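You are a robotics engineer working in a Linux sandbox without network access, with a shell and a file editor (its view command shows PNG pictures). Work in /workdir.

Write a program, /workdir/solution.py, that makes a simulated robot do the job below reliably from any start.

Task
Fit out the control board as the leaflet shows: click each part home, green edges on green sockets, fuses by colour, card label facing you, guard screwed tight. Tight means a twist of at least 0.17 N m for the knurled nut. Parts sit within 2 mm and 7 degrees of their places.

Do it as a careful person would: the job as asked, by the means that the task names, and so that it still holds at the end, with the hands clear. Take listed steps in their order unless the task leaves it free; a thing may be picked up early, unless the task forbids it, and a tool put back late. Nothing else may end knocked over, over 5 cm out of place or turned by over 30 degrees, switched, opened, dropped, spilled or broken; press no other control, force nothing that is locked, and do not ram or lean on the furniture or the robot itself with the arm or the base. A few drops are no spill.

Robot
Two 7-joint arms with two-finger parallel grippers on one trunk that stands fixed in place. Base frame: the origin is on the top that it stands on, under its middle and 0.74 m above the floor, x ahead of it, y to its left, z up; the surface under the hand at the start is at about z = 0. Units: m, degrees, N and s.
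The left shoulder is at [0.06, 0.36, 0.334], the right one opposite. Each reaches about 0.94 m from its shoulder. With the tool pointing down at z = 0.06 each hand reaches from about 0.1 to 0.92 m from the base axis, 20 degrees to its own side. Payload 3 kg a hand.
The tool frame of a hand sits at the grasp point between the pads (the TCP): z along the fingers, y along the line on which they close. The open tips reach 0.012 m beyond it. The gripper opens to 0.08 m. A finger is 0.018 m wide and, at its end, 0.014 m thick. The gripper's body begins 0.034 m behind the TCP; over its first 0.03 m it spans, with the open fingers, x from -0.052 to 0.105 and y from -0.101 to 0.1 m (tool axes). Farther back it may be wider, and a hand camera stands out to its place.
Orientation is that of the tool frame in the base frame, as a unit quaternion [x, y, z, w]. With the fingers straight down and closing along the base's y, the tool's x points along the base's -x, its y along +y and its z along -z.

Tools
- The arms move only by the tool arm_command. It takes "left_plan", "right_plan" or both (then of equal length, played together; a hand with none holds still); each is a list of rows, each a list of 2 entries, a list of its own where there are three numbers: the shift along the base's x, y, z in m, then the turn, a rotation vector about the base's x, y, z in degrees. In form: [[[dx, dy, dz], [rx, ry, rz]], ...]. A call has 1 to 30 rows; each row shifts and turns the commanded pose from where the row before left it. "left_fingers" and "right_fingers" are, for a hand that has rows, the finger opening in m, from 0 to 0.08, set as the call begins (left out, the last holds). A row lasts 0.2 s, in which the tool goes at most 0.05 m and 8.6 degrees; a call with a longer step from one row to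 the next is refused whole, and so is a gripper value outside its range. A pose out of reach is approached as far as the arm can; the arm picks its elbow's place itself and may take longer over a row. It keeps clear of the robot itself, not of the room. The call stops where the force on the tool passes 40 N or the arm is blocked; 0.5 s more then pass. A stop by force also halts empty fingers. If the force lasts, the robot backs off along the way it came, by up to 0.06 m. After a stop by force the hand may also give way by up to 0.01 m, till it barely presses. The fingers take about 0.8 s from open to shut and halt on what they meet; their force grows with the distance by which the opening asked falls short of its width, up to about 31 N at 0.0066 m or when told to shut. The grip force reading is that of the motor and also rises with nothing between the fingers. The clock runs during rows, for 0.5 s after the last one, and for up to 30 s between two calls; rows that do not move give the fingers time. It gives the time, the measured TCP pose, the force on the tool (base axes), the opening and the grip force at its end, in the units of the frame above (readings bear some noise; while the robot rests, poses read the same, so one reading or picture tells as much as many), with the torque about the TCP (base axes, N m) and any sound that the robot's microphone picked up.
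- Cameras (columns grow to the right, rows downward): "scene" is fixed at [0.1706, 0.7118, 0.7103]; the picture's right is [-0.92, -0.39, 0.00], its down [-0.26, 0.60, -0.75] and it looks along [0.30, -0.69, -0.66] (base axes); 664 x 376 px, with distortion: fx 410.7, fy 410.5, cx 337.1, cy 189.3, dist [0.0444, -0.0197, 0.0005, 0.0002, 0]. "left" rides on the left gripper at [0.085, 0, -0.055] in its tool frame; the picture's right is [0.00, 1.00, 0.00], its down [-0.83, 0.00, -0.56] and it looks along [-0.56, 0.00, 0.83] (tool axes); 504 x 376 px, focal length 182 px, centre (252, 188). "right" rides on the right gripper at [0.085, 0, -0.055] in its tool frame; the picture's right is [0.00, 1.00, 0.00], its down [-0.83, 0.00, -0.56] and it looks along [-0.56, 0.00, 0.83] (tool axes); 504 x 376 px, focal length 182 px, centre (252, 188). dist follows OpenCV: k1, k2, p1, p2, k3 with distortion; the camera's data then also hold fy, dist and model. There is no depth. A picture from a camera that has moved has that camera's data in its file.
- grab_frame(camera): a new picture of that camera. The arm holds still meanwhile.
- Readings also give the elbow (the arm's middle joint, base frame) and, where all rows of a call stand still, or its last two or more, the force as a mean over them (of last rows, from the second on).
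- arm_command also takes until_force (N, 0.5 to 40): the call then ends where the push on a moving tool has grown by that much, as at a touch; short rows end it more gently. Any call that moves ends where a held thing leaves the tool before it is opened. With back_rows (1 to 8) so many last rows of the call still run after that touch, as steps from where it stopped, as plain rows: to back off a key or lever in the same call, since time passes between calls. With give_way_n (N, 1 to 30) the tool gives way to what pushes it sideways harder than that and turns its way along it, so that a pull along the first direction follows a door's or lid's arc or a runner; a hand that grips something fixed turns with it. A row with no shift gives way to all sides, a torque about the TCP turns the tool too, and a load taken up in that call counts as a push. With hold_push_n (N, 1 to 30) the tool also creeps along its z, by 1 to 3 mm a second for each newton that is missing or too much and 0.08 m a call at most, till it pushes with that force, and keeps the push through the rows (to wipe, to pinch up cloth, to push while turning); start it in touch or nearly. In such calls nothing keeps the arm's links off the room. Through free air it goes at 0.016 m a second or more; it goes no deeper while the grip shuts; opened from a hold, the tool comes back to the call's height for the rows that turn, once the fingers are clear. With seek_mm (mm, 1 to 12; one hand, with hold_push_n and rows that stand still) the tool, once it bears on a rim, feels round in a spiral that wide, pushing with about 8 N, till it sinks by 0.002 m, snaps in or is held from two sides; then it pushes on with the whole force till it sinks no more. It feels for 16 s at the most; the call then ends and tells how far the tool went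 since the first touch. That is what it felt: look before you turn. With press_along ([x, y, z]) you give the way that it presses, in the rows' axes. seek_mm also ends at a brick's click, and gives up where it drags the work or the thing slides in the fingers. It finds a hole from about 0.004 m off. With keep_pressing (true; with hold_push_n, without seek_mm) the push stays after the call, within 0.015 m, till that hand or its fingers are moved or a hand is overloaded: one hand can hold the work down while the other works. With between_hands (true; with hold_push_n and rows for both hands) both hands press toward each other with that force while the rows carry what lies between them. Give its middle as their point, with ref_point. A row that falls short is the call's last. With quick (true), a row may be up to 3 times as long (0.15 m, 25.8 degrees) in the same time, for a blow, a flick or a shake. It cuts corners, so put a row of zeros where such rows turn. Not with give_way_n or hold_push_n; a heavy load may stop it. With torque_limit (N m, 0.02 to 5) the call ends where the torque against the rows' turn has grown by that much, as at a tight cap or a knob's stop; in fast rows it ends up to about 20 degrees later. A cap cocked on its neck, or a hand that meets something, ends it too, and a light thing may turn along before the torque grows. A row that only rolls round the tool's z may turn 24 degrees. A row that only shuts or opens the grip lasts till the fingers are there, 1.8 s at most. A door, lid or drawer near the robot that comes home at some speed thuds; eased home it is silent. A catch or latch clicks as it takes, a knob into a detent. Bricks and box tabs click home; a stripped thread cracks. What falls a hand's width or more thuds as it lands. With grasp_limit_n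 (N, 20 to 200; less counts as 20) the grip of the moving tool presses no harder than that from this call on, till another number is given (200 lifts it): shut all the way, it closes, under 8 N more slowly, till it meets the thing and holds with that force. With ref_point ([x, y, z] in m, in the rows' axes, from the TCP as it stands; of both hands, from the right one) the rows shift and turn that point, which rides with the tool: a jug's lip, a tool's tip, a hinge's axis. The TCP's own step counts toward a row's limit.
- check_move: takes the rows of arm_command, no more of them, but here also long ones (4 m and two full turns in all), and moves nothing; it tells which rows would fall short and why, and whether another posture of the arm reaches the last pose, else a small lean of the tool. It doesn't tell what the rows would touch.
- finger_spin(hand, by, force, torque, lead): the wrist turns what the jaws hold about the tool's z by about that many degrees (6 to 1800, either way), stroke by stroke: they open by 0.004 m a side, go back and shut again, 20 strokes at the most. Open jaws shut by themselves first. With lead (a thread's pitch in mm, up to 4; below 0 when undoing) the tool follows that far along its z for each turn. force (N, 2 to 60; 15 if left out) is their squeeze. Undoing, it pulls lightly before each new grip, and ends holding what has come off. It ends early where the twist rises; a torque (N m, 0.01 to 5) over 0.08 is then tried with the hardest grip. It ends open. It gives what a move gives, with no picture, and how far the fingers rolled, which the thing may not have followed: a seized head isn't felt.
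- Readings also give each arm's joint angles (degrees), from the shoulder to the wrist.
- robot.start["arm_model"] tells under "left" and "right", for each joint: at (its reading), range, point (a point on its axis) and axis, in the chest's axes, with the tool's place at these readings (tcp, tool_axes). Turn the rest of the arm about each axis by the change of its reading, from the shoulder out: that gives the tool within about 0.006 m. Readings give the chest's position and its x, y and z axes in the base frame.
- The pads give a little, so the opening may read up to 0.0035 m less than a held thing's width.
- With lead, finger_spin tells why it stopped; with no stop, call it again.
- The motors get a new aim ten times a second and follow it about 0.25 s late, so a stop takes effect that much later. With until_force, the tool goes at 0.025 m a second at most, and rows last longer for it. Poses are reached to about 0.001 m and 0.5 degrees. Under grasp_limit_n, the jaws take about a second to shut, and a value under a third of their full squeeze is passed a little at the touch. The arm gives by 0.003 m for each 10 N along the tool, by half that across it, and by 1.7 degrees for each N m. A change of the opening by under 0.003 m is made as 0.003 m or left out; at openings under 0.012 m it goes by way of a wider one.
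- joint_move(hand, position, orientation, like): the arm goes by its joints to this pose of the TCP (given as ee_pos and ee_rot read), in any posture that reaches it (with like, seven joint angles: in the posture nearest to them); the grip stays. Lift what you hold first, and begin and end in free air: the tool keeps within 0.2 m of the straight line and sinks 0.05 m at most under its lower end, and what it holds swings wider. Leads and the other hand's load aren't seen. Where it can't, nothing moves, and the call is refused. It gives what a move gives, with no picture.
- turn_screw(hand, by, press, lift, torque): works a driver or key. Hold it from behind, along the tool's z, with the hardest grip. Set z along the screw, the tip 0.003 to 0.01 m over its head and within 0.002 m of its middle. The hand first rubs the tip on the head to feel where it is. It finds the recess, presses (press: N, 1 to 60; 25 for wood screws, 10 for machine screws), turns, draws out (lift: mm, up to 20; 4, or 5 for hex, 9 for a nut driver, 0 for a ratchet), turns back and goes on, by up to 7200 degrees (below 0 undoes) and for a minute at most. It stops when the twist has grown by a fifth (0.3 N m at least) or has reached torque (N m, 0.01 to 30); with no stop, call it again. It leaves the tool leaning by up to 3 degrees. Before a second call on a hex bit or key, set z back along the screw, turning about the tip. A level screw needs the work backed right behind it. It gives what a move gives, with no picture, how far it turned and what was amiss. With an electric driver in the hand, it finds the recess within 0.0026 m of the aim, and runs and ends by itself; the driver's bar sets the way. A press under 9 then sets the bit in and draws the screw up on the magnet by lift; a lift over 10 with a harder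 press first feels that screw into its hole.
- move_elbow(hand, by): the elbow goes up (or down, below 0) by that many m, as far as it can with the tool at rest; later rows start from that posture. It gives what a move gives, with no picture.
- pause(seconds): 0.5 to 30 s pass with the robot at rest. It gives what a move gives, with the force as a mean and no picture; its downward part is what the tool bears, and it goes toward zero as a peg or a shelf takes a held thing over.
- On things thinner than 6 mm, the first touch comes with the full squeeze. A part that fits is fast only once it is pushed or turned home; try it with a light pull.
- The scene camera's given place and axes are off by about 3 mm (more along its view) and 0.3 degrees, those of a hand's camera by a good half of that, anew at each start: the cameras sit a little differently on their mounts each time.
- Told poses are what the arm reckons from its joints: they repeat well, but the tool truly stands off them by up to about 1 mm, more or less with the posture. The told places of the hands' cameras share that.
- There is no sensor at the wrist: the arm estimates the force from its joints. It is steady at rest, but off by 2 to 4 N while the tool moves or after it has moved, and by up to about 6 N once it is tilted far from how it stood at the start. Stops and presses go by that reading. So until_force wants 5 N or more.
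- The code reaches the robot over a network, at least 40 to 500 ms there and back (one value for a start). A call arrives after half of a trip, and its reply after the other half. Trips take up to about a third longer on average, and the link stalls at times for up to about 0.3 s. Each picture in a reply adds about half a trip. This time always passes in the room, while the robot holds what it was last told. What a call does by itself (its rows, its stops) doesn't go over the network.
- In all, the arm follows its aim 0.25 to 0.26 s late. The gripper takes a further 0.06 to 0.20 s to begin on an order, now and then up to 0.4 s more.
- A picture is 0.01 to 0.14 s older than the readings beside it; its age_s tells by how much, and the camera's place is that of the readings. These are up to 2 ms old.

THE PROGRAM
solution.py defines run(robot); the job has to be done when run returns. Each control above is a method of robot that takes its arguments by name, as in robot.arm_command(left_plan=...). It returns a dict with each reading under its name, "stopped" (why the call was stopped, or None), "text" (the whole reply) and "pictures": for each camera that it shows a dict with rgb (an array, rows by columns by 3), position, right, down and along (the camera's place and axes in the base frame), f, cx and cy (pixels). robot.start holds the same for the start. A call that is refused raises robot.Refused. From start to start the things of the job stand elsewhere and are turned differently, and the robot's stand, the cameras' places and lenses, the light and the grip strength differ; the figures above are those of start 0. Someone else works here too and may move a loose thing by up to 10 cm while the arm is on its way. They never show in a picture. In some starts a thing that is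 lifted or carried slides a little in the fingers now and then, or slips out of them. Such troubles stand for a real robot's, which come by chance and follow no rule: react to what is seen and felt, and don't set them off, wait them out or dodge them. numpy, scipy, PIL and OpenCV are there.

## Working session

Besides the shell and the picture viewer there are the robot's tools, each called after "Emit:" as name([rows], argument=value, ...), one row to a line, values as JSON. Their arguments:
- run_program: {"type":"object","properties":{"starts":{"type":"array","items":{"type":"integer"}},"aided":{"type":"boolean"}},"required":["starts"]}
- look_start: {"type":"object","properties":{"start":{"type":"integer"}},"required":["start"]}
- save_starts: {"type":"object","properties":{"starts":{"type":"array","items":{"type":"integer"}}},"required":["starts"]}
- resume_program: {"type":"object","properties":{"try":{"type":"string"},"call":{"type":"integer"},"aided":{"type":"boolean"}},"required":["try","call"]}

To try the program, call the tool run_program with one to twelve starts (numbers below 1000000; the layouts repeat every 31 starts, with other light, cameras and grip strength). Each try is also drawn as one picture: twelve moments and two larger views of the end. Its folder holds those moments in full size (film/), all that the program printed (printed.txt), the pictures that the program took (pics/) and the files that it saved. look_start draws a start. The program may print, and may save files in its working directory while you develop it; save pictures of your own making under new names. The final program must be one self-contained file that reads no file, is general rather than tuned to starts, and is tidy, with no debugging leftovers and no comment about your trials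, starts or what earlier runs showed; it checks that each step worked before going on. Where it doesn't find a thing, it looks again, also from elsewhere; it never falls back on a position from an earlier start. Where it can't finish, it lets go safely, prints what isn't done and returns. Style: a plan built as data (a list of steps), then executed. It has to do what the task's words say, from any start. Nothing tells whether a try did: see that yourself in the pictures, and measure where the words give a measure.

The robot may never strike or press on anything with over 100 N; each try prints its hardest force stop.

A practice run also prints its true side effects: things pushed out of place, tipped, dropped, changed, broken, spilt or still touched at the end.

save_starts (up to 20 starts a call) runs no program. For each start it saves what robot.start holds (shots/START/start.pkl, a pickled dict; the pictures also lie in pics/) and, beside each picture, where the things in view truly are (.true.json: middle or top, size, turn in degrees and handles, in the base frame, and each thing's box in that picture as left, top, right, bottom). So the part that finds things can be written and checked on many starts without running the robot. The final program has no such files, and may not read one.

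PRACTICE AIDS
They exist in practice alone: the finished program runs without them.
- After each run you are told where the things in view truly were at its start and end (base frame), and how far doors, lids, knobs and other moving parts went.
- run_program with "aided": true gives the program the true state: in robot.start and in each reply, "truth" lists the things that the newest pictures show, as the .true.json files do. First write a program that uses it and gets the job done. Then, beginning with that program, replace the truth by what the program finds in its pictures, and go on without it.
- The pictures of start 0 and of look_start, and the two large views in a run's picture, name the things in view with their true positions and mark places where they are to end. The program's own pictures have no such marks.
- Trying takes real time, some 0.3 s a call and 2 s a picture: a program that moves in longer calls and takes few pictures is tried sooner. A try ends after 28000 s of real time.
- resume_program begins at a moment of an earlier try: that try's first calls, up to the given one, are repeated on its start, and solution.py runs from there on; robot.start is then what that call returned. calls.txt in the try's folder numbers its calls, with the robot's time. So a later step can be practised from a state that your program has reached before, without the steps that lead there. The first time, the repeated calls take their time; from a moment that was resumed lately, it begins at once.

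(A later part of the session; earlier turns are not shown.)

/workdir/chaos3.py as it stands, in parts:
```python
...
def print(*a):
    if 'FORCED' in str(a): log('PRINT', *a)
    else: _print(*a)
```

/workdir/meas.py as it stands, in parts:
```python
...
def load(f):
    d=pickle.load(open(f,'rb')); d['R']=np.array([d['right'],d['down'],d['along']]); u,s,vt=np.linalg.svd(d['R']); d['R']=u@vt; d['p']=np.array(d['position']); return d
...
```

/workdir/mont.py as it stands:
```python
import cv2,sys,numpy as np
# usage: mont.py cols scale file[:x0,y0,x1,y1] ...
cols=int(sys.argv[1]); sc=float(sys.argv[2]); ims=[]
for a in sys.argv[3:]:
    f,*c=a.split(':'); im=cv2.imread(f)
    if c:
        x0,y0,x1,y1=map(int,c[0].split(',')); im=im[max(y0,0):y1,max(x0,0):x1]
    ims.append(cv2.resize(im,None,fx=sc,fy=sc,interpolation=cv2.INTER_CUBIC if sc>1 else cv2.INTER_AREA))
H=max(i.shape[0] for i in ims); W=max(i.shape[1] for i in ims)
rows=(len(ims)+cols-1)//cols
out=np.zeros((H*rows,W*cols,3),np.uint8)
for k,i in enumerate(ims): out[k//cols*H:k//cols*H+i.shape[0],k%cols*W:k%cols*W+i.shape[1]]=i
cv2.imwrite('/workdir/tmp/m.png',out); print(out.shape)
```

```bash
cd /workdir && cat > tmp/calls.py <<'EOF'
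import sys,glob,json,os,numpy as np
run=sys.argv[1]
fs=sorted(glob.glob(f'runs/{run}/pics/*.json'),key=lambda f:int(os.path.basename(f).split('_')[0]))
fs=[f for f in fs if int(os.path.basename(f).split('_')[0])>0]
C=np.array([[0,1,0],[-.83,0,-.56],[-.56,0,.83]])
prev=0; k=0; out=''
for l in open(f'runs/{run}/calls.txt'):
    n,t,_,name=l.split()[:4]; t=float(t)
    if name=='grab_frame':
        j=json.load(open(fs[k])); R=np.array([j['right'],j['down'],j['along']]).T@C; p=np.array(j['position'])-R@[.085,0,-.055]
        print(out,'|',n,f'{t:.0f}s',os.path.basename(fs[k])[:-5],(p*1e3).round().astype(int),'z',R[:,2].round(1)); out=''; k+=1
    else: out+=f' {name[0]}{t-prev:.1f}'
    prev=t
print(out)
EOF
python tmp/calls.py 051_start372
```

```text
 a1.5 a1.5 j2.8 | 4 6s 005_left [440 420 288] z [-0.6  0.  -0.8]
 j2.2 j2.2 | 7 11s 008_left [440 150 288] z [-0.6  0.  -0.8]
 j2.2 | 9 14s 011_left [299 151 177] z [-0.6  0.  -0.8]
 j2.5 j1.5 | 12 18s 015_left [309 419 178] z [-0.6 -0.  -0.8]
 j3.2 j2.4 j1.9 | 16 26s 020_right [ 440 -420  286] z [-0.6 -0.  -0.8]
 j1.6 j2.1 | 19 30s 024_right [ 441 -150  286] z [-0.6 -0.  -0.8]
 j2.1 | 21 32s 026_right [ 301 -149  176] z [-0.6 -0.  -0.8]
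 j2.1 j1.4 | 24 36s 030_right [ 310 -420  176] z [-0.6  0.  -0.8]
 j1.9 j1.6 j1.5 a31.5 j3.8 j3.3 j2.4 c0.4 | 33 83s 042_right [422 171  74] z [ 0.3 -0.  -1. ]
 a2.0 a3.7 a1.6 a3.2 j2.3 j2.7 c0.4 | 41 99s 053_right [ 439 -260  119] z [ 0.   0.7 -0.7]
 a2.3 j2.8 j1.9 j2.5 j2.5 c0.4 | 48 112s 062_left [ 440 -206  161] z [-0.  -0.7 -0.7]
 a1.7 a2.7 a1.3 a1.3 a1.7 j2.6 j2.2 j2.2 j2.3 j2.1 j1.3 c0.4 | 61 134s 078_left [345  34  69] z [-0. -0. -1.]
 a3.3 a1.9 a1.6 a1.0 a1.5 a2.4 a1.5 a1.3 a1.2 a1.1 a1.7 a1.7 a1.4 j2.4 j2.3 c0.3 | 78 161s 098_left [402 279  76] z [ 0.   0.3 -1. ]
 a2.0 a3.5 a1.3 a2.4 j2.4 j2.3 c0.4 | 86 176s 108_left [440 262 119] z [-0.  -0.7 -0.7]
 a1.9 j2.5 j2.7 j2.6 c0.4 | 92 186s 115_right [441 206 160] z [-0.   0.7 -0.7]
 a1.8 a3.4 a1.1 a1.7 a1.5 a1.7 j2.3 j2.0 j2.1 j2.0 j1.6 j3.0 j2.3 j1.2 c0.4 | 108 215s 133_right [344  63  68] z [ 0.  0. -1.]
 a3.4 a1.8 a1.4 a1.4 a1.4 a2.5 a1.5 a1.3 a1.2 a1.3 a1.3 a1.3 a2.2 a1.7 a1.5 j2.5 j2.1 j2.2 c0.3 | 128 248s 156_right [236 227  75] z [-0.   0.3 -1. ]
 a2.0 a3.4 a1.2 a1.2 a2.5 j2.5 j2.5 c0.4 | 137 264s 166_right [ 439 -261  119] z [ 0.   0.7 -0.7]
 a2.1 j1.8 j2.4 j3.1 j2.7 c0.4 | 144 276s 174_left [ 441 -206  161] z [ 0.  -0.7 -0.7]
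 a1.8 a3.7 a1.2 a1.3 a1.7 j2.7 j2.2 j2.2 j2.1 j2.1 j1.5 c0.3 | 157 300s 188_left [345  90  69] z [ 0. -0. -1.]
 a3.9 a2.0 a1.5 a1.1 a1.5 a2.4 a1.4 a1.3 a1.3 a1.1 a2.2 a1.7 a1.4 j2.5 j2.6 c0.4 | 174 328s 207_left [379 362  76] z [ 0.1 -0.2 -1. ]
 a2.0 a3.5 a1.3 a2.6 j2.4 j2.2 j2.3 j2.2 c0.4 | 184 348s 218_left [440 263 120] z [ 0.  -0.7 -0.7]
 a2.0 j3.0 j2.0 j3.3 c0.4 | 190 359s 225_right [441 206 161] z [-0.   0.7 -0.7]
 a1.8 a2.6 a1.3 a1.3 a1.7 j2.3 j2.0 j2.1 j1.9 j1.6 j3.1 j2.3 j1.2 c0.4 | 205 385s 241_right [344 118  68] z [ 0.  0. -1.]
 a3.3 a1.8 a1.5 a1.1 a1.5 a2.4 a1.5 a1.3 a1.3 a1.2 a1.1 a2.2 a1.7 j2.3 j1.9 j2.6 j2.3 j2.7 j2.8 c0.4 | 226 422s 264_left [318 327  76] z [ 0.1 -0.2 -1. ]
 a1.9 a3.5 a1.3 a2.5 j2.3 j2.2 j2.2 j2.3 c0.4 | 236 441s 274_left [441 262 120] z [ 0.  -0.7 -0.7]
 a1.9 j2.4 j2.7 j3.3 c0.4 | 242 452s 281_right [441 207 162] z [-0.   0.7 -0.7]
 a1.7 a2.9 a1.5 a1.4 a1.9 j2.3 j2.0 j2.0 j2.0 j1.5 j3.0 j2.4 j1.3 c0.4 | 257 479s 297_right [344 147  68] z [-0.  0. -1.]
 a3.5 a1.9 a1.5 a1.3 a1.4 a2.6 a1.5 a1.3 a1.3 a1.3 a1.1 a1.9 a1.8 j4.4 j2.2 j3.2 a1.6 j1.9 j2.9 j2.9 j1.7 c0.4 | 280 523s 322_left [369 -97  74] z [-0.1  0.  -1. ]
 a1.9 a3.3 a1.5 a1.3 a2.5 j1.5 j2.4 j1.8 c0.4 | 290 540s 332_left [440 266 122] z [-0.  -0.7 -0.7]
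 a1.9 j2.2 j2.7 j2.5 c0.4 | 296 550s 339_right [442 207 162] z [-0.   0.7 -0.7]
 a1.7 a2.9 a2.0 a1.3 a1.8 j2.4 j2.0 j2.0 j2.0 j1.5 j2.0 j2.4 c0.4 | 310 574s 353_right [286 163  68] z [ 0.  0. -1.]
 a3.0 a2.0 a1.5 a1.0 a1.5 a2.3 a1.5 a1.2 a1.3 a1.3 a1.3 a1.2 a1.3 a1.7 a1.7 j18.8 j2.7 j2.6 j1.6 a1.6 j1.6 j2.5 j2.4 j1.7 c0.3 | 336 634s 381_left [291 -65  74] z [ 0.2 -0.1 -1. ]
 a2.0 a3.1 a1.5 a1.6 a1.5 a2.7 j2.1 j2.0 c0.4 a1.6 a3.9 a1.3 a1.5 a1.5 a1.3 a1.2 a1.7 j1.9 c0.4 | 356 668s 402_left [ 337 -188   74] z [ 0.  -0.1 -1. ]
 a1.9 a3.3 a1.4 a1.3 a2.7 j2.6 j2.6 j1.9 c0.3 | 366 686s 413_left [440 266 122] z [-0.  -0.7 -0.7]
 a2.0 j2.3 j2.0 j2.6 c0.4 | 372 696s 419_right [440 208 163] z [-0.   0.7 -0.7]
 a1.7 a2.7 a1.4 a1.3 a1.9 j2.3 j2.0 j2.0 j2.0 j1.6 j2.6 j1.8 c0.4 | 386 720s 433_right [285 129  68] z [ 0.  0. -1.]
 a3.2 a1.9 a1.5 a1.1 a1.5 a2.2 a1.5 a1.3 a1.3 a1.3 a1.2 a1.2 a1.7 a1.6 a14.1 j1.4 j2.0 j2.0 c0.4 | 406 763s 455_right [444  42  74] z [ 0. -0. -1.]
 a3.1 a3.3 a1.7 a1.3 a2.5 j1.4 j2.7 j2.8 c0.4 a1.6 a4.2 a1.6 a1.6 a1.4 a1.5 a1.3 a1.4 j2.2 j2.0 j1.2 c0.4 | 428 803s 478_right [199  81  78] z [-0.  0. -1.]
 a2.0 a3.5 a1.8 a2.5 j1.7 c0.3 | 435 815s 485_right [286  83  60] z [ 0.  0. -1.]
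 a3.7 a1.6 a1.5 a1.3 a1.5 a2.0 a1.4 a15.5 a1.2 a1.3 a1.3 a1.0 a1.9 a1.7 j3.3 j2.5 j1.6 a1.2 j2.1 j2.5 j2.4 c0.4 | 458 868s 509_left [ 247 -169   97] z [ 0. -0. -1.]
 a1.9 a3.7 a1.3 a2.8 j2.0 c0.4 | 465 881s 516_left [287  28  80] z [-0. -0. -1.]
 a3.0 a2.2 a1.5 a1.3 j1.6 c0.4 | 472 891s 524_left [287  29  79] z [-0.  0. -1.]
 a2.6 a2.9 a1.5 a1.3 a1.3 a1.3 a1.2 a1.1 a1.7 a1.6 j3.2 j2.2 j1.6 a1.5 j2.9 j2.4 c0.4 | 490 922s 542_right [ 535 -150   74] z [ 0. -0. -1.]
 a2.7 a3.5 a1.9 a2.5 j2.2 j2.3 j1.3 c0.4 | 499 940s 552_right [344  91  95] z [-0.  0. -1.]
 a6.3 a3.6 a1.5 a1.7 a1.7 j4.8 j1.9 j3.1 a2.3 j2.4 j2.0 j2.4 c0.4 | 513 974s 566_left [417 -62  75] z [ 0. -0. -1.]
 a2.5 a3.5 a1.5 a2.3 j2.2 j2.0 j3.1 a2.7 j1.3 j2.1 | 524 998s 578_left [440 420 288] z [-0.6  0.  -0.8]
 j2.3 | 526 1000s 580_left [440 150 287] z [-0.6  0.  -0.8]
 j2.1 | 528 1003s 582_left [300 151 178] z [-0.6 -0.  -0.8]
 j2.4 | 530 1006s 584_left [310 420 178] z [-0.6  0.  -0.8]
 j2.4 | 532 1009s 586_left [480 281 298] z [-0.6 -0.  -0.8]
 j2.4 | 534 1011s 588_left [370 281 158] z [-0.6 -0.  -0.8]
 j2.2 | 536 1014s 590_left [370  60 158] z [-0.6  0.  -0.8]
 j2.2 | 538 1017s 592_left [260 201 137] z [-0.6  0.  -0.8]
 j2.5 j2.1 j1.6 a1.5 j2.2 j2.2 | 545 1029s 599_right [ 440 -420  286] z [-0.6  0.  -0.8]
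 j2.5 | 547 1032s 601_right [ 439 -150  287] z [-0.6 -0.  -0.8]
 j2.9 | 549 1035s 603_right [ 300 -149  176] z [-0.6 -0.  -0.8]
 j2.2 | 551 1038s 605_right [ 311 -420  176] z [-0.6  0.  -0.8]
 j3.3 | 553 1041s 608_right [ 480 -280  296] z [-0.6 -0.  -0.8]
 j2.5 | 555 1044s 610_right [ 370 -281  157] z [-0.6 -0.  -0.8]
 j2.2 | 557 1047s 612_right [370 -60 156] z [-0.6 -0.  -0.8]
 j3.0 | 559 1050s 614_right [ 261 -199  136] z [-0.6 -0.  -0.8]
 j1.9 j2.1 j2.1 j1.5 a31.7 j2.5 j2.8 j2.5 c0.4 | 569 1098s 625_left [416 -98  76] z [ 0. -0. -1.]
 a3.4 a3.5 a1.5 a2.7 j1.9 c0.4 | 576 1112s 632_left [344   6  97] z [ 0. -0. -1.]
 a2.7 a2.2 a1.5 a1.3 j1.2 c0.4 | 583 1122s 639_left [345   5  98] z [-0. -0. -1.]
 a2.9 a1.8 a1.4 a6.9 a1.3 a1.5 a1.9 j1.9 j2.4 j2.3 j2.3 j2.3 c0.3 | 597 1151s 653_left [344   5  98] z [-0. -0. -1.]
 a2.8 a2.2 a1.4 a1.3 j1.2 c0.4 | 604 1161s 661_left [345   5  98] z [-0. -0. -1.]
 a2.8 a1.9 a1.4 a7.0 a1.3 a1.4 a1.9 j2.0 j2.3 j2.3 j2.3 j2.3 c0.3 | 618 1190s 675_left [345   5  98] z [-0. -0. -1.]
 a2.8 a1.9 a1.5 a1.3 j1.2 c0.4 | 625 1200s 682_left [346   5  99] z [-0.  0. -1.]
 a2.7 a1.8 a1.4 a6.9 a1.3 a1.5 a1.1 a1.9 a3.1 a1.1 a1.3 a3.0 a1.8 a3.0 a1.1 a1.5 a3.0 a1.9 a3.1 a1.1 a1.2 a3.1 a1.7 a3.0 a1.1 a1.3 a3.1 a1.8 a3.1 a1.2 a1.4 a3.1 a1.7 a3.1 a1.1 a1.5 a3.1 a1.7 a3.0 a1.2 a1.5 a3.1 a1.7 a3.2 a1.0 a1.5 a3.1 a1.9 a2.0 a4.8 a1.3 a1.3 a1.3 a1.1 a1.1 a1.3 a4.2 a1.3 a2.4 a1.1 a1.6 a1.1 a1.7 a1.0 a1.1 a1.5 a1.3 a1.4 a1.1 a1.0 a1.5 a2.1 a1.7 a2.1 a1.1 a1.4 a2.1 a1.7 a2.1 a1.1 a1.4 a2.1 a1.9 a2.1 a1.1 a1.3 a2.1 a2.1 a2.1 a1.1 a1.2 a2.1 a1.7 a1.7 j3.9 j2.9 j1.5 a1.5 j2.7 j2.6 j2.0 j2.2 c0.5 | 729 1399s 789_right [ 345 -144   75] z [-0. -0. -1.]
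 a2.6 a3.5 a1.4 a2.5 j3.0 j2.1 c0.4 | 737 1415s 797_right [345 174  95] z [-0. -0. -1.]
 a3.4 a1.7 a1.5 a1.1 a1.1 a1.9 a1.5 a6.9 a1.3 a1.4 a1.2 a1.2 a3.1 a1.1 a1.3 a3.1 a1.7 a3.0 a1.2 a1.2 a3.1 a1.7 a3.2 a1.1 a1.5 a3.0 a1.7 a3.2 a1.2 a1.5 a3.1 a1.7 a3.4 a1.1 a1.2 a3.1 a1.7 a3.1 a1.1 a1.5 a3.1 a1.3 a3.3 a1.0 a1.3 a3.1 a1.7 a3.1 a1.1 a1.2 a3.1 a1.3 a3.1 a1.0 a1.4 a1.2 a1.3 a1.1 a1.0 a1.3 a1.3 a1.3 a1.1 a1.0 a1.5 a2.1 a1.3 a2.1 a1.1 a1.3 a2.1 a1.3 a2.0 a1.2 a1.8 a2.1 a1.3 a2.3 a1.0 a1.3 a2.1 a1.2 a2.1 a1.1 a1.3 a2.1 a1.7 a1.7 a1.6 j2.2 j2.9 | 829 1584s 892_right [ 441 -419  286] z [-0.6  0.  -0.8]
 j3.1 | 831 1588s 894_right [ 441 -150  286] z [-0.6  0.  -0.8]
 j2.3 | 833 1590s 896_right [ 300 -150  176] z [-0.6 -0.  -0.8]
 j2.3 | 835 1593s 898_right [ 310 -421  176] z [-0.6 -0.  -0.8]
 j2.2 j2.6 j1.7 a1.5 j1.4 j2.8 | 842 1605s 905_left [440 421 287] z [-0.6 -0.  -0.8]
 j2.6 | 844 1608s 907_left [439 151 288] z [-0.6 -0.  -0.8]
 j2.9 | 846 1612s 909_left [300 150 177] z [-0.6  0.  -0.8]
 j2.2 | 848 1614s 911_left [309 420 178] z [-0.6 -0.  -0.8]
 j3.2 j2.3
```

```bash
cd /workdir && sed -n 1,160p src/i_work.py
```

```text
# ---------------------------------------------------------------- the work

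LOOKOUTS = [                    # camera places (x, y to the hand's own side, z), for a first look and for further ones
    [(0.40, 0.42, 0.38), (0.40, 0.15, 0.38), (0.26, 0.15, 0.27), (0.27, 0.42, 0.27)],
    [(0.44, 0.28, 0.39), (0.33, 0.28, 0.25), (0.33, 0.06, 0.25), (0.22, 0.20, 0.23)],
    [(0.44, 0.57, 0.38), (0.49, 0.46, 0.38)]]
TRIES = 12
PITCH = 1 * MM                  # of the studs' thread
TWIST = 0.2                     # N m: a little more than a tight nut has to bear


def lookout(hand, x, y, z):
    """The tool's pose in which the hand's camera looks straight down from that place."""
    axes = Ry(34.2) @ DOWN
    return Pose((x, y * SIDES[hand], z) - axes @ CAMERA.p, axes)


class Fitter:
    """Carries out the steps with both arms."""

    def __init__(self, robot):
        readings = dict(robot.start)
        self.arms = {hand: Arm(robot, readings, hand) for hand in SIDES}
        self.table = Table()
        self.planner = Planner(self.table)
        self.troubles = (Setback, robot.Refused, ValueError, cv2.error)
        self.looks = 0          # how many sets of lookouts the present knowledge comes from

    # getting about

    def go_to(self, arm, posture):
        """Swings the arm to the posture by a clear route, or another if that one fails, and tells whether it got there."""
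        blocks = self.table.blocks() + TABLE_TOP + self.arms[OTHER[arm.hand]].blocks()
        for _ in range(3):
            way = route(arm.hand, arm.joints, posture, arm.balls(), blocks, arm.shunned)
            if not way:
                arm.shunned.clear()
                return False
            for before, station in zip([arm.joints] + way, way):
                if not arm.swing(station):
                    if not arm.is_at(tool_at(arm.hand, before)):
                        arm.swing(before)
                    break
            else:
                return True
        return False

    def travel(self, arm, goal, fingers=None, then=()):
        """Takes the hand through free air to the goal, in a posture in which it can go on through the poses."""
        chain = easy_chain(arm.hand, [goal, *then])
        if fingers is not None:
            arm.open_to(fingers)
        if chain is not None and not self.go_to(arm, chain[0]):
            self.go_to(arm, easiest(postures(arm.hand, lookout(arm.hand, *LOOKOUTS[0][0]))))
            self.go_to(arm, chain[0])
        if not arm.is_at(goal) or (then and not arm.can_follow(then)):
            self.planner.bar(arm.hand, goal)
            raise Unreachable(f'the {arm.hand} hand does not get to {np.round(goal.p, 2)}')

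    def rest(self, arm):
        if not arm.is_at(rest_pose(arm.hand), 0.02):
            self.travel(arm, rest_pose(arm.hand))

    # looking

    def views_from(self, places):
        """The pictures that each hand in turn takes from those lookouts."""
        views = []
        for arm in sorted(self.arms.values(), key=lambda arm: arm.is_at(rest_pose(arm.hand), 0.02)):
            pictures = []
            for place in places:
                with contextlib.suppress(Unreachable):
                    self.travel(arm, lookout(arm.hand, *place), 0.08)
                    pictures.append(arm.picture())
            if len(pictures) > 2:
                arm.mount, arm.white = mount_shift(pictures), table_colour(pictures)
            views += [hand_view(picture, arm.opening, arm.mount, arm.white) for picture in pictures]
            self.rest(arm)
        return views

    def survey(self, steps):
        """Looks the table over from above; when called again, from further places too."""
        self.looks = min(self.looks + 1, len(LOOKOUTS))
        self.table.survey(self.views_from(sum(LOOKOUTS[:self.looks], [])), steps)
        self.planner.known.clear()

    def look_again(self, arm, thing):
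        seen = self.table.seen_again(arm.look(), thing)
        if not seen:
            raise Lost(f'the {thing.kind.name} is no longer where it was')
        self.table.loose[self.table.loose.index(thing)] = seen
        return seen

    # taking, passing and putting down

    def fetch(self, step):
        """Gets a part of the step's kind into a hand that can seat it, and gives that arm."""
        for _ in range(10):
            way = self.planner.best_way(step)
            if not way:
                self.planner.barred.clear()
                raise Lost(f'no {step.kind.name} is found within reach')
            arm = self.arms[way.hand]
            self.rest(self.arms[OTHER[arm.hand]])
            if way.drag is not None:
                self.drag(arm, way.thing.pose @ way.grasp.pose, way.drag)
                raise Lost(f'the {step.kind.name} had to be dragged out of a tight spot')
            unread = step.kind is CARD and way.thing.pose.R[2, 1] > -0.5 and not self.table.is_racked(way.thing)
            if not self.take(arm, way.thing, way.grasp):
                continue
            if way.aside or way.meeting or unread or not self.table.is_at_place(arm.held, step):
                lifted = arm.pose.raised(LIFT)
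                arm.follow(line(arm.pose, lifted, 0.005) + line(lifted, lifted.backed(HOVER), 0.015))
            if way.aside:
                self.put_down(arm, way.aside)
                continue
            if unread:
                self.check_label(arm)
            return self.pass_on(arm, way) if way.meeting else arm
        raise Setback(f'the {step.kind.name} does not come to hand')

    def take(self, arm, thing, grasp):
        """Takes hold of the thing, unless the hand doesn't get there or a closer look shows it lying otherwise."""
        hover, *onward = approach(thing.pose @ grasp.pose)
        try:
            self.travel(arm, hover, grasp.opening, onward)
        except Unreachable:
            return False
        seen = self.look_again(arm, thing)
        if norm(seen.middle - thing.middle) > 0.006 or norm(turn_between(seen.pose.R, thing.pose.R)) > 10:
            return False
        grasp = self.planner.eased(seen, grasp) or grasp
        tool = seen.pose @ grasp.pose
        arm.open_to(grasp.opening)
        arm.follow(line(arm.pose, tool.backed(0.04), 0.012) + line(tool.backed(0.04), tool.backed(0.025)))
        if not (self.reach_in(arm, tool, seen) and arm.pinch(grasp)):
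            self.planner.misses += 1
            self.planner.bar(arm.hand, tool)
            arm.move_to(tool.backed(HOVER))
            raise Lost(f'the {arm.hand} hand did not get hold of the {thing.kind.name}')
        self.planner.misses = 0
        self.table.loose.remove(seen)
        arm.hold(seen.kind, grasp, seen.pose.R)
        return True

    def reach_in(self, arm, tool, thing):
        """Lowers the open fingers round the thing, down to its support if that is close. Tells if they got there."""
        tips = carried(hand_balls(round(arm.opening / MM)), [tool])
        if clearances(tips, self.table.blocks(thing) + TABLE_TOP)[0] > 1.2 * MM:
            arm.ease_to(tool)
        elif not (arm.ease_to(tool.raised(0.002)) or arm.feel_to(tool.raised(-0.0045))):
            arm.move_to(tool)
        return arm.is_at(tool)

    def drag(self, arm, tool, shift):
        self.travel(arm, tool.raised(LIFT), 0, [tool, tool.shifted(shift)])
        self.planner.bar(arm.hand, tool)
        self.planner.misses = 0
```

```bash
cd /workdir && sed -n 624,692p runs/051_start372/calls.txt | awk '{printf "%s:%.1f ", $1, $2-p; p=$2}'; echo; grep -n -i -A14 "^def guard\|^def nut" src/d_models.py | head -90; grep -n "^NUT\|^GUARD\|^SPARE\|^HOVER\|^LIFT\|POST_Y" src/*.py; grep -n -A14 "^def hand_blocks" src/*.py; python mont.py 3 1.6 runs/051_start372/pics/{625,632,639,661,682}_left.png:120,120,390,376 runs/051_start372/pics/797_right.png:120,120,390,376
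```

```text
624:1199.5 625:0.4 626:2.7 627:1.8 628:1.4 629:6.9 630:1.3 631:1.5 632:1.1 633:1.9 634:3.1 635:1.1 636:1.3 637:3.0 638:1.8 639:3.0 640:1.1 641:1.5 642:3.0 643:1.9 644:3.1 645:1.1 646:1.2 647:3.1 648:1.7 649:3.0 650:1.1 651:1.3 652:3.1 653:1.8 654:3.1 655:1.2 656:1.4 657:3.1 658:1.7 659:3.1 660:1.1 661:1.5 662:3.1 663:1.7 664:3.0 665:1.2 666:1.5 667:3.1 668:1.7 669:3.2 670:1.0 671:1.5 672:3.1 673:1.9 674:2.0 675:4.8 676:1.3 677:1.3 678:1.3 679:1.1 680:1.1 681:1.3 682:4.2 683:1.3 684:2.4 685:1.1 686:1.6 687:1.1 688:1.7 689:1.0 690:1.1 691:1.5 692:1.3 
src/d_models.py:20:FRONT_X, MODULE_Y, BLUE_Y, YELLOW_Y, CARD_Y, POST_Y = -58, -8, 72, 38, -62, 85
src/d_models.py:30:      for y in (-POST_Y, POST_Y)])
src/d_models.py:35:    block(-29, -37, 14, 30, 0, 17), *[block(0, y, 0, 0, 0, STUD_TOP, 5) for y in (-POST_Y, POST_Y)]]
src/d_models.py:79:NUT_MESH = joined(*[tube('brass', circle(0, 0, wide, 16), circle(0, 0, 6.1, 16), z0, z1, 'slot')
src/d_models.py:81:GUARD_MESH = joined(
src/d_models.py:84:    *[tube('teal', circle(x, 0, 22.6), circle(x, 0, 7.5), 0, 10) for x in (-POST_Y, POST_Y)])
src/d_models.py:110:SPARE = 0.012           # how much wider than a part the jaws open, where there is room
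src/d_models.py:201:GUARD = Kind('guard', GUARD_MESH, [(UPRIGHT, 180)], grasps_from_above(14.5, 37.6), yaws=(0, 180))
src/d_models.py:202:NUT = Kind(
src/h_planning.py:5:HOVER = 0.06            # how far the hand stands back from a part to look at it
src/h_planning.py:6:LIFT = 0.017            # the straight lift that frees a part from its slot
src/i_work.py:430:    *[Step(f'{name} nut', NUT, at(0, y, 56), 6 * MM, Fitter.screw_on, 0) for name, y in (('right', -POST_Y), ('left', POST_Y))]]
src/d_models.py:100:def hand_blocks(opening):
src/d_models.py-101-    """The fingers, body, camera, camera mount and flange, in the tool frame."""
src/d_models.py-102-    gap = opening / 2 / MM
src/d_models.py-103-    fingers = [block(0, side * (gap + out), 18, thick, z0, z1) for side in (-1, 1)
src/d_models.py-104-               for out, thick, z0, z1 in ((7, 14, -7, 12), (12, 16, -20, -7), (17, 20, -36, -20))]
src/d_models.py-105-    body = [block(0, 0, 48, 204, -66, -33), block(0, 0, 62, 204, -106, -62), block(0, 0, 96, 96, -160, -104)]
src/d_models.py-106-    mount = [block(55, 0, 70, 46, -95, -58), block(-37, 0, 30, 44, -90, -41)]
src/d_models.py-107-    return fingers + body + placed([block(0, 0, 48, 48, -28, 2)], CAMERA) + mount
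src/d_models.py-108-
src/d_models.py-109-
src/d_models.py-110-SPARE = 0.012           # how much wider than a part the jaws open, where there is room
src/d_models.py-111-
src/d_models.py-112-
src/d_models.py-113-@dataclass(eq=False)
src/d_models.py-114-class Grasp:
(820, 1296, 3)
```

View /workdir/tmp/m.png

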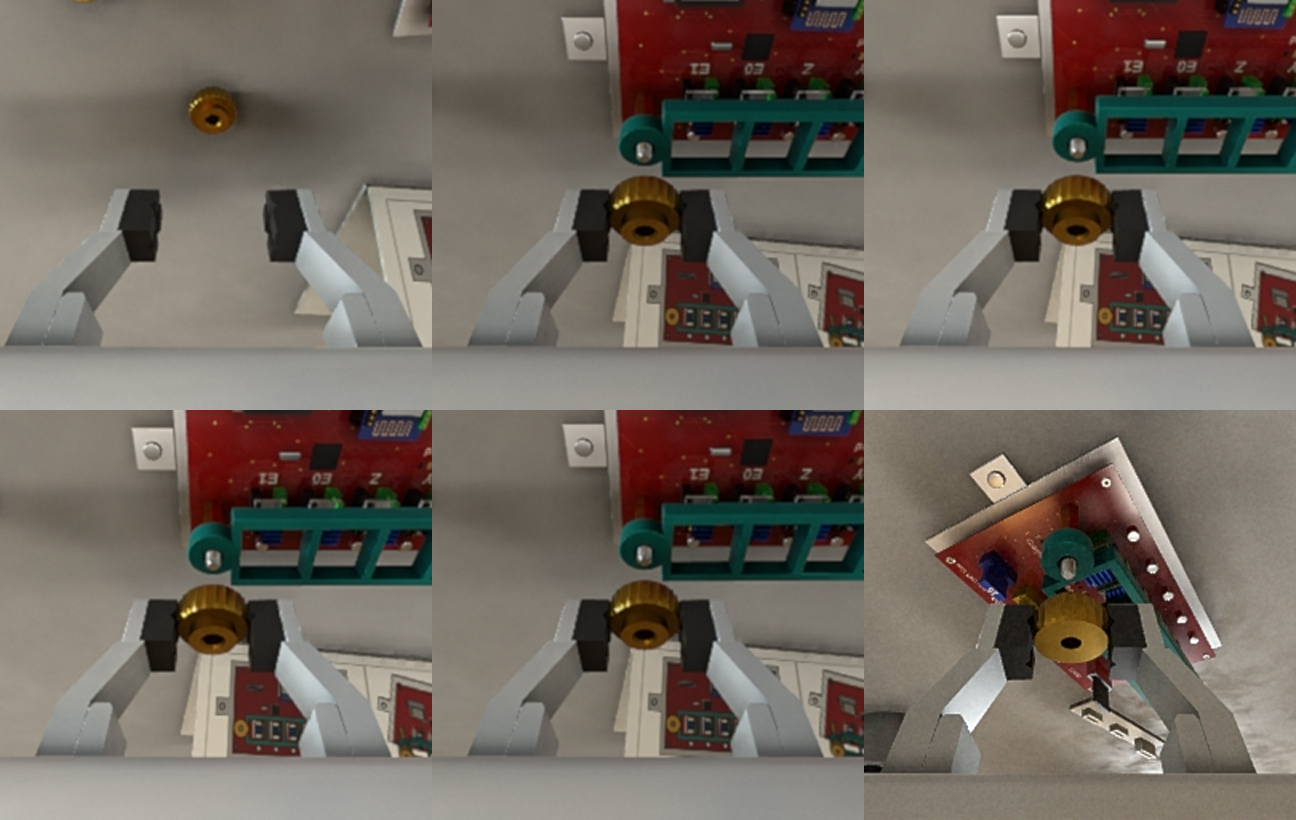

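```bash
cd /workdir && cat src/h_planning.py; sed -n 160,172p src/i_work.py
```

```text
# ---------------------------------------------------------------- choosing how to handle a part

HOVER = 0.06            # how far the hand stands back from a part to look at it
LIFT = 0.017            # the straight lift that frees a part from its slot
BITE = 1.4 * MM         # how far the pads have to reach over a part's core
AWKWARD = 450           # the effort above which a part had better be moved to another spot first
DOUBTFUL = 1400         # the effort above which a part that has escaped the fingers is given more room first
NEVER = float('inf')


@dataclass(eq=False)
class Way:
    """How a loose part gets into a hand that can put it in its place, or first to a handier spot."""
    cost: float
    thing: Thing
    hand: str
    grasp: Grasp
    meeting: Pose = None        # the part's pose when it is passed on
    second: Grasp = None        # how the other hand then takes it
    aside: Pose = None          # the part's pose when it is put down again
    drag: np.ndarray = None     # the shift by which the fingertips drag a part that they can't get round


def cheapest(ways, count):
    return sorted((way for way in ways if way.cost < NEVER), key=lambda way: way.cost)[:count]


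def approach(tool):
    """The poses at which a hand looks at a part, takes it and lifts it free."""
    return [tool.backed(HOVER), tool.backed(HOVER / 2), tool, tool.raised(LIFT), tool.backed(HOVER).raised(LIFT)]


def bite(thing, tool):
    """How far the pads reach over the thing's core."""
    core = tool.inverse() @ thing.pose @ thing.kind.core
    return np.minimum(9 * MM - abs(core[:, 0]), 12 * MM - core[:, 2]).max()


def missed(thing, tool):
    """How much of the thing's width lies beyond the pads, so that it may be squeezed out."""
    x, y, z = (tool.inverse() @ thing.pose @ thing.kind.edges).T
    between = y[(abs(x) < 9 * MM) & (z < 12.5 * MM)]
    return np.ptp(y) - (np.ptp(between) if len(between) else 0)


def astray(tool):
    """Where the tool may truly be when it is aimed at that pose."""
    return [tool.shifted(off * MM * axis) for off in (2, -2) for axis in (X, Y)]


def rough_grasps(thing):
    """Grasps with level jaws, from every side and leaning either way, good enough to move the thing to another spot."""
    corners, R = thing.pose @ thing.kind.corners, thing.pose.R
    level = R[:, np.argmin(abs(R[2]))]
    turns = [Rz(yaw + heading(level[:, None])) for yaw in ROUND]
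    widths = np.array([np.ptp(corners @ turn[:, 1]) for turn in turns])
    squared = np.min([np.roll(widths, by) for by in range(-3, 4)], axis=0)
    for i, tilt, short in itertools.product(range(len(turns)), (0, 15, 30, 45, 55, -20), (0, 4, -4, 8, -7)):
        turn, width = turns[i], widths[i]
        across = corners @ turn[:, 1]
        middle = thing.middle + turn @ (short * MM, across.min() + width / 2 - thing.middle @ turn[:, 1], 0)
        tool = Pose(middle, turn @ Ry(tilt) @ DOWN).backed(7 * MM)
        hand = carried(hand_balls(30), [tool])[0]
        tool = tool.raised(max(0, corners[:, 2].min() - (hand[:, 2] - hand[:, 3]).min()))
        if width < 0.06 and (depth := bite(thing, tool)) > BITE:
            on_pins = 900 * (turn[:, 1] @ R[:, 2]) ** 4 * (thing.kind in (DRIVER, MODULE, BLUE_FUSE, YELLOW_FUSE))
            x, _, z = tool.inverse() @ thing.middle / MM
            askew = (width - squared[i]) / MM * 15 * (1 + max(abs(x) - 5, z - 8, 0))
            cost = 3 * abs(tilt) + 12 * abs(short) + askew + 100 * max(3.5 - depth / MM, 0)
            yield Grasp(thing.pose.inverse() @ tool, width, cost + on_pins, width - 0.6 * widths.min(), 8 * MM)


@functools.lru_cache(maxsize=None)
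def can_pass(first, second):
    """Whether one hand can come up and take a part in the second grasp while the other holds it in the first."""
    hand = np.vstack([hand_balls(round(opening / MM)) for opening in (second.opening, second.width)])
    coming = carried(hand, [second.pose.backed(back) for back in (0, 0.01, 0.03)])
    return clearances(coming, placed(hand_blocks(first.width), first.pose)).min() > -MM


@functools.lru_cache(maxsize=None)
def meetings(hand, first, second):
    """The part's poses at which both arms are at ease passing it on, the easiest first."""
    a, b = first.pose.R[:, 2], second.pose.R[:, 2]
    across = unit(b - a) * SIDES[hand]
    ahead = unit(np.cross(across, 0.01 * second.pose.R[:, 0] - a - b))
    between = Pose(second.pose.p, np.array([ahead, across, np.cross(ahead, across)]).T).inverse()
    rolls = (0, -20, -40) if a @ b > -0.7 else (0, -90, 90, 180)
    found = []
    for x, y, z, yaw, roll in itertools.product((0.28, 0.36, 0.44), np.arange(-0.24, 0.25, 0.08), (0.13, 0.2),
                                                (-30, 0, 30), rolls):
        pose = Pose((x, y, z), Rz(yaw) @ Ry(roll)) @ between
        both = [postures(hand, pose @ first.pose), postures(OTHER[hand], pose @ second.pose)]
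        if all(map(len, both)):
            found.append((sum(strain(options).min() for options in both) + 500 * (z - 0.13), pose))
    return sorted(found, key=lambda item: item[0])


class Planner:
    """Chooses hands, grasps and meeting places from what is known of the table."""

    def __init__(self, table):
        self.table = table
        self.barred = []            # (hand, pose) that the arm turned out not to reach
        self.misses = 0             # how many tries in a row to take a part have failed
        self.known = {}

    def effort(self, hand, poses, opening, *without):
        """How awkward it is for the hand to go through the poses; NEVER if it can't."""
        if any(side == hand and norm(bar.p - pose.p) < 0.02 and norm(turn_between(bar.R, pose.R)) < 10
               for side, bar in self.barred for pose in poses):
            return NEVER
        blocks, balls = self.table.blocks(*without), carried(hand_balls(round(opening / MM)), poses)
        gap = clearances(balls, blocks).min()
        from_robot = clearances(balls, BASE_BLOCKS).min()
        if gap < 0 or from_robot < 0.01 or clearances(balls, TABLE_TOP).min() < -0.5 * MM:
            return NEVER
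        chain = easy_chain(hand, poses)
        arm_gap = -1 if chain is None else arm_gaps(hand, chain, blocks + TABLE_TOP).min()
        if arm_gap < -0.01:
            return NEVER
        behind = max(0.08 - links(hand, chain[0])[1][0], 0)
        tight = max(0.012 - gap, 0) + max(0.015 - arm_gap, 0) + 5 * max(0.026 - from_robot, 0)
        return strain(chain).max() + 1e4 * (tight + behind / 2)

    def eased(self, thing, grasp):
        """The grasp, a little higher or with the jaws less wide if the fingertips need that to clear other things."""
        tool = thing.pose @ grasp.pose
        if tool.R[2, 2] > -0.55 or abs(tool.R[2, 1]) > 0.45:
            return None
        rises = [tool.raised(rise) for rise in np.arange(0, grasp.leeway + 1e-6, 0.5 * MM)]
        rises = rises[:1] + [raised for raised in rises[1:] if bite(thing, raised) > BITE]
        blocks, found = self.table.blocks(thing) + TABLE_TOP, []
        for spare, doubt in ((5 * MM, 450), (8 * MM, 120), (SPARE, 0)):
            balls = np.vstack([hand_balls(round((grasp.width + more) / MM)) for more in (-grasp.slack, spare)])
            free = np.flatnonzero(clearances(carried(balls, rises), blocks) > 0)
            if not len(free):
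                break
            knocks = (clearances(carried(balls, astray(rises[free[0]])), blocks) <= 0).sum()
            cost = grasp.cost + 10 * free[0] + 200 * knocks + doubt
            found.append(replace(grasp, pose=thing.pose.inverse() @ rises[free[0]], cost=cost, spare=spare))
        return min(found, key=lambda grasp: grasp.cost, default=None)

    def taking(self, hand, thing, grasp):
        return grasp.cost + self.effort(hand, approach(thing.pose @ grasp.pose), grasp.opening, thing)

    def working(self, hand, tool, opening, step):
        """The effort at the step's place. A part of its kind that has fallen there will be in the hand by then."""
        return self.effort(hand, [tool.raised(step.rim + 0.02), tool], opening, *self.table.loose_ones(step.kind))

    def seating(self, hand, grip, width, step):
        """(effort, seat): the best turn with which the part fits its place, when it is at grip in the hand."""
        if step.kind is NUT:
            effort, start, _ = self.stroke(hand, step)
            return effort, step.seat @ Pose(R=Rz(heading(self.table.board.pose.R.T @ start @ grip.R)))
        found = []
        for yaw in step.kind.yaws:
            seat = step.seat @ Pose(R=Rz(yaw))
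            home = self.table.board.pose @ seat @ grip.inverse()
            key = (hand, step.name, *np.round(home.R.ravel() * 20))
                self.known[key] = self.working(hand, home.raised(0.003), width + SPARE / 2, step)
            found.append((self.known[key], seat))
        return min(found, key=lambda item: item[0])

    def fitting(self, hand, grasp, step):
        return self.seating(hand, grasp.pose.inverse(), grasp.width, step)[0]

    def stroke(self, hand, step):
        """(effort, the tool's axes at the start, degrees) of the best clockwise stroke that the hand can make on a nut."""
        if (hand, step.name) not in self.known:
            grasp = NUT.fitting[0]
            tools = [(self.table.board.pose @ step.seat @ grasp.pose).turned(Rz(-yaw)) for yaw in ROUND]
            efforts = [self.working(hand, tool, grasp.opening, step) for tool in tools]
            rolls = [easiest(postures(hand, tool))[6] if effort < NEVER else 0 for tool, effort in zip(tools, efforts)]
            found = []
            for first, count in itertools.product(range(len(ROUND)), (4, 8, 12, 16)):
                passed = np.arange(first, first + count + 1) % len(ROUND)
                wraps = abs(np.diff(np.take(rolls, passed))).max() > 60
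                effort = NEVER if wraps else np.take(efforts, passed).max() + 2400 / count - 150
                found.append((effort, tools[first].R, count * ROUND[1]))
            self.known[hand, step.name] = min(found, key=lambda item: item[0])
        return self.known[hand, step.name]

    def meeting(self, hand, first, second):
        """(effort, the part's pose) of the best place to pass it on; over the bare table if that is as easy."""
        key = (hand, first, second)
            best = (NEVER, None)
            for least, pose in meetings(hand, first, second):
                if least > best[0]:
                    break
                over_board = (abs(self.table.board.pose.inverse() @ pose.p - (-0.03, 0, 0))[:2] < (0.11, 0.15)).all()
                effort = 120 * over_board + 500 * (pose.p[2] - 0.13) + sum(
                    self.effort(side, [(pose @ g.pose).backed(HOVER), pose @ g.pose], g.opening)
                    for side, g in ((hand, first), (OTHER[hand], second)))
                best = min(best, (effort, pose), key=lambda item: item[0])
            self.known[key] = best

    def direct_ways(self, thing, step):
        """The ways in which one hand takes the thing and seats it, or passes it to the other hand for that."""
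        kind = thing.kind
        for grasp in kind.fitting + kind.passing:
            eased = self.eased(thing, grasp)
            for hand in SIDES if eased else ():
                cost = self.taking(hand, thing, eased)
                if cost < NEVER and grasp in kind.fitting:
                    yield Way(cost + self.fitting(hand, grasp, step), thing, hand, eased)
                for second in kind.fitting if cost < NEVER and grasp in kind.passing else ():
                    if can_pass(grasp, second) and (onward := self.fitting(OTHER[hand], second, step)) < NEVER:
                        effort, pose = self.meeting(hand, grasp, second)
                        yield Way(cost + second.cost + 0.5 * effort + onward, thing, hand, eased, pose, second)

    def way_on_stud(self, nut, step):
        hand, grasp = min(SIDES, key=lambda hand: self.stroke(hand, step)[0]), NUT.fitting[0]
        tool = Pose(nut.pose @ grasp.pose.p, self.stroke(hand, step)[1])
        return Way(0, nut, hand, replace(grasp, pose=nut.pose.inverse() @ tool))

    def free_poses(self, thing, count):
        """Poses on the bare table in which the thing lies the same way up as it does now, with room round it."""
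        poses = [thing.kind.lying(Rz(yaw) @ thing.pose.R, spot)
                 for spot in self.table.free_spots(thing.middle, count) for yaw in range(0, 360, 30)]
        gaps = clearances(carried(balls_in(thing.kind.blocks), poses), self.table.blocks(thing))
        return [pose for pose, gap in zip(poses, gaps) if gap >= min(gaps.max(), 0.012)]

    def putting(self, hand, pose, grasp):
        return self.effort(hand, approach((pose @ grasp.pose).raised(0.004)), grasp.opening)

    def spare_pose(self, arm):
        """Where the arm best puts down a load that it can't seat."""
        grasp = Grasp(arm.load.pose.inverse(), arm.grasp.width)
        poses = self.free_poses(Thing(arm.load.kind, Pose(arm.pose.p, arm.restful)), 8)
        return min(poses, key=lambda pose: self.putting(arm.hand, pose, grasp) + 300 * norm(pose.p - (0.34, 0, 0)))

    def rough_takes(self, thing, hand, count=4):
        """The easiest ways in which the hand gets hold of the thing at all."""
        found = []
        for grasp in sorted(rough_grasps(thing), key=lambda grasp: grasp.cost):
            if len(found) == count and grasp.cost > found[-1].cost:
                break
            if eased := self.eased(thing, grasp):
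                risk = 120 * max(max(missed(thing, tool) for tool in astray(thing.pose @ eased.pose)) / MM - 1.5, 0)
                found = cheapest(found + [Way(self.taking(hand, thing, eased) + risk, thing, hand, eased)], count)
        return found

    def moves(self, thing):
        """The ways in which a hand moves the thing to a free spot."""
        first = [way for hand in SIDES for way in self.rough_takes(thing, hand)]
        return [replace(way, cost=way.cost + self.putting(way.hand, pose, way.grasp), aside=pose)
                for pose in self.free_poses(thing, 8) for way in first]

    def detours(self, thing, step):
        """The ways in which a hand moves the thing to a spot from which there is a direct way."""
        onward = {}
        for way in cheapest(self.moves(thing), 150):
            key = tuple(way.aside.p) if thing.kind is NUT else way.aside
            if key not in onward:
                moved = Thing(thing.kind, thing.kind.settled(way.aside))
                onward[key] = min((direct.cost for direct in self.direct_ways(moved, step)), default=NEVER)
            yield replace(way, cost=way.cost + onward[key] + 150)

    def roomier(self, thing, count):
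        """The shifts by which the thing can slide to where least stands round it."""
        blocks, middle = self.table.blocks(thing), thing.middle
        body = middle + 0.8 * (thing.pose @ thing.kind.edges[::3] - middle) + Z * MM
        rings = np.array([[x, y, thing.level + 3 * MM] for wide in (0.04, 0.06, 0.09) for x, y in circle(*middle[:2], wide)])
        shifts = [Rz(yaw) @ X * length for length in (0.015, 0.025, 0.04) for yaw in ROUND]
        free = [shift for shift in shifts if all(gaps_to(body + shift * part / 6, blocks).all() for part in range(1, 7))]
        return sorted(free, key=lambda shift: (gaps_to(rings + shift, blocks) == 0).sum())[:count]

    def drags(self, thing):
        """The ways in which shut fingers bear on top of the thing and drag it out of a tight spot."""
        shifts = self.roomier(thing, 4)
        for yaw, tilt in itertools.product(ROUND[::2], (0, 25, 50)):
            tools = [Pose(thing.middle + Z * rise * MM, Rz(yaw) @ Ry(tilt) @ DOWN).backed(0.012) for rise in range(30)]
            tool = tools[np.argmax(clearances(carried(hand_balls(0), tools), thing.blocks) > 0)]
            for hand, (rank, shift) in itertools.product(SIDES, enumerate(shifts)):
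                effort = self.effort(hand, [tool.raised(LIFT), tool, *line(tool, tool.shifted(shift), 0.015)], 0, thing)
                yield Way(effort + 5 * tilt + 30 * rank, thing, hand, Grasp(thing.pose.inverse() @ tool, 0), drag=shift)

    def ways(self, things, step):
        """The easiest way to get one of the things to its place, or else to make room round it."""
        ways = cheapest([way for thing in things for way in self.direct_ways(thing, step)], 1)
        if not ways or (ways[0].cost > AWKWARD and step.kind is not CARD):
            for thing in [way.thing for way in ways] or things:
                ways += cheapest(self.detours(thing, step), 1)
        ways = cheapest(ways, 1)
        if ways and self.misses < (1 if ways[0].cost > DOUBTFUL else 3):
            return ways
        neighbours = [other for other in self.table.loose if other.kind is not CARD and other not in things
                      and any(self.table.gap(thing.middle, other) < 0.03 for thing in things)]
        return (cheapest([way for other in neighbours for way in self.moves(other)], 1)
                or cheapest([way for thing in things for way in self.drags(thing)], 1) or ways)

    def best_way(self, step):
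        """How to go about the step, with a part that lies on the board before any other; None if there is no way."""
        things = self.table.loose_ones(step.kind)
        on_board = [thing for thing in things if self.table.gap(thing.middle, self.table.board) == 0]
        in_the_way = [thing for thing in on_board if norm(thing.middle - self.table.board.pose @ step.seat.p) < 0.03]
        for thing in in_the_way:
            if step.kind is NUT and self.table.is_at_place(thing, step):
                return self.way_on_stud(thing, step)
        ways = self.ways(in_the_way, step) if in_the_way else self.ways(on_board, step) or self.ways(things, step)
        return next(iter(ways), None)

    def bar(self, hand, pose):
        self.barred.append((hand, pose))
        self.known.clear()
        self.planner.misses = 0
        arm.feel_to(tool.raised(-0.008))
        arm.shift(shift, 0.002, hold_push_n=6, press_along=[0, 0, -1], give_way_n=15)
        arm.shift(Z * LIFT - unit(shift) * 2 * MM)

    def put_down(self, arm, pose):
        """Sets the load down at the pose; again and at a slant, if the jaws then find it hanging on a pad."""
        tool = pose @ arm.load.pose.inverse()
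        self.travel(arm, tool.backed(HOVER).raised(LIFT), then=[tool.raised(LIFT), tool])
        self.table.loose.append(Thing(arm.load.kind, arm.load.kind.settled(pose)))
        for slant in (0, -10, 10, -15, 15, -10, 10):
            slanted = tool @ Pose(R=Ry(slant))
            arm.move_to(slanted.raised(0.025), 0.015)
```

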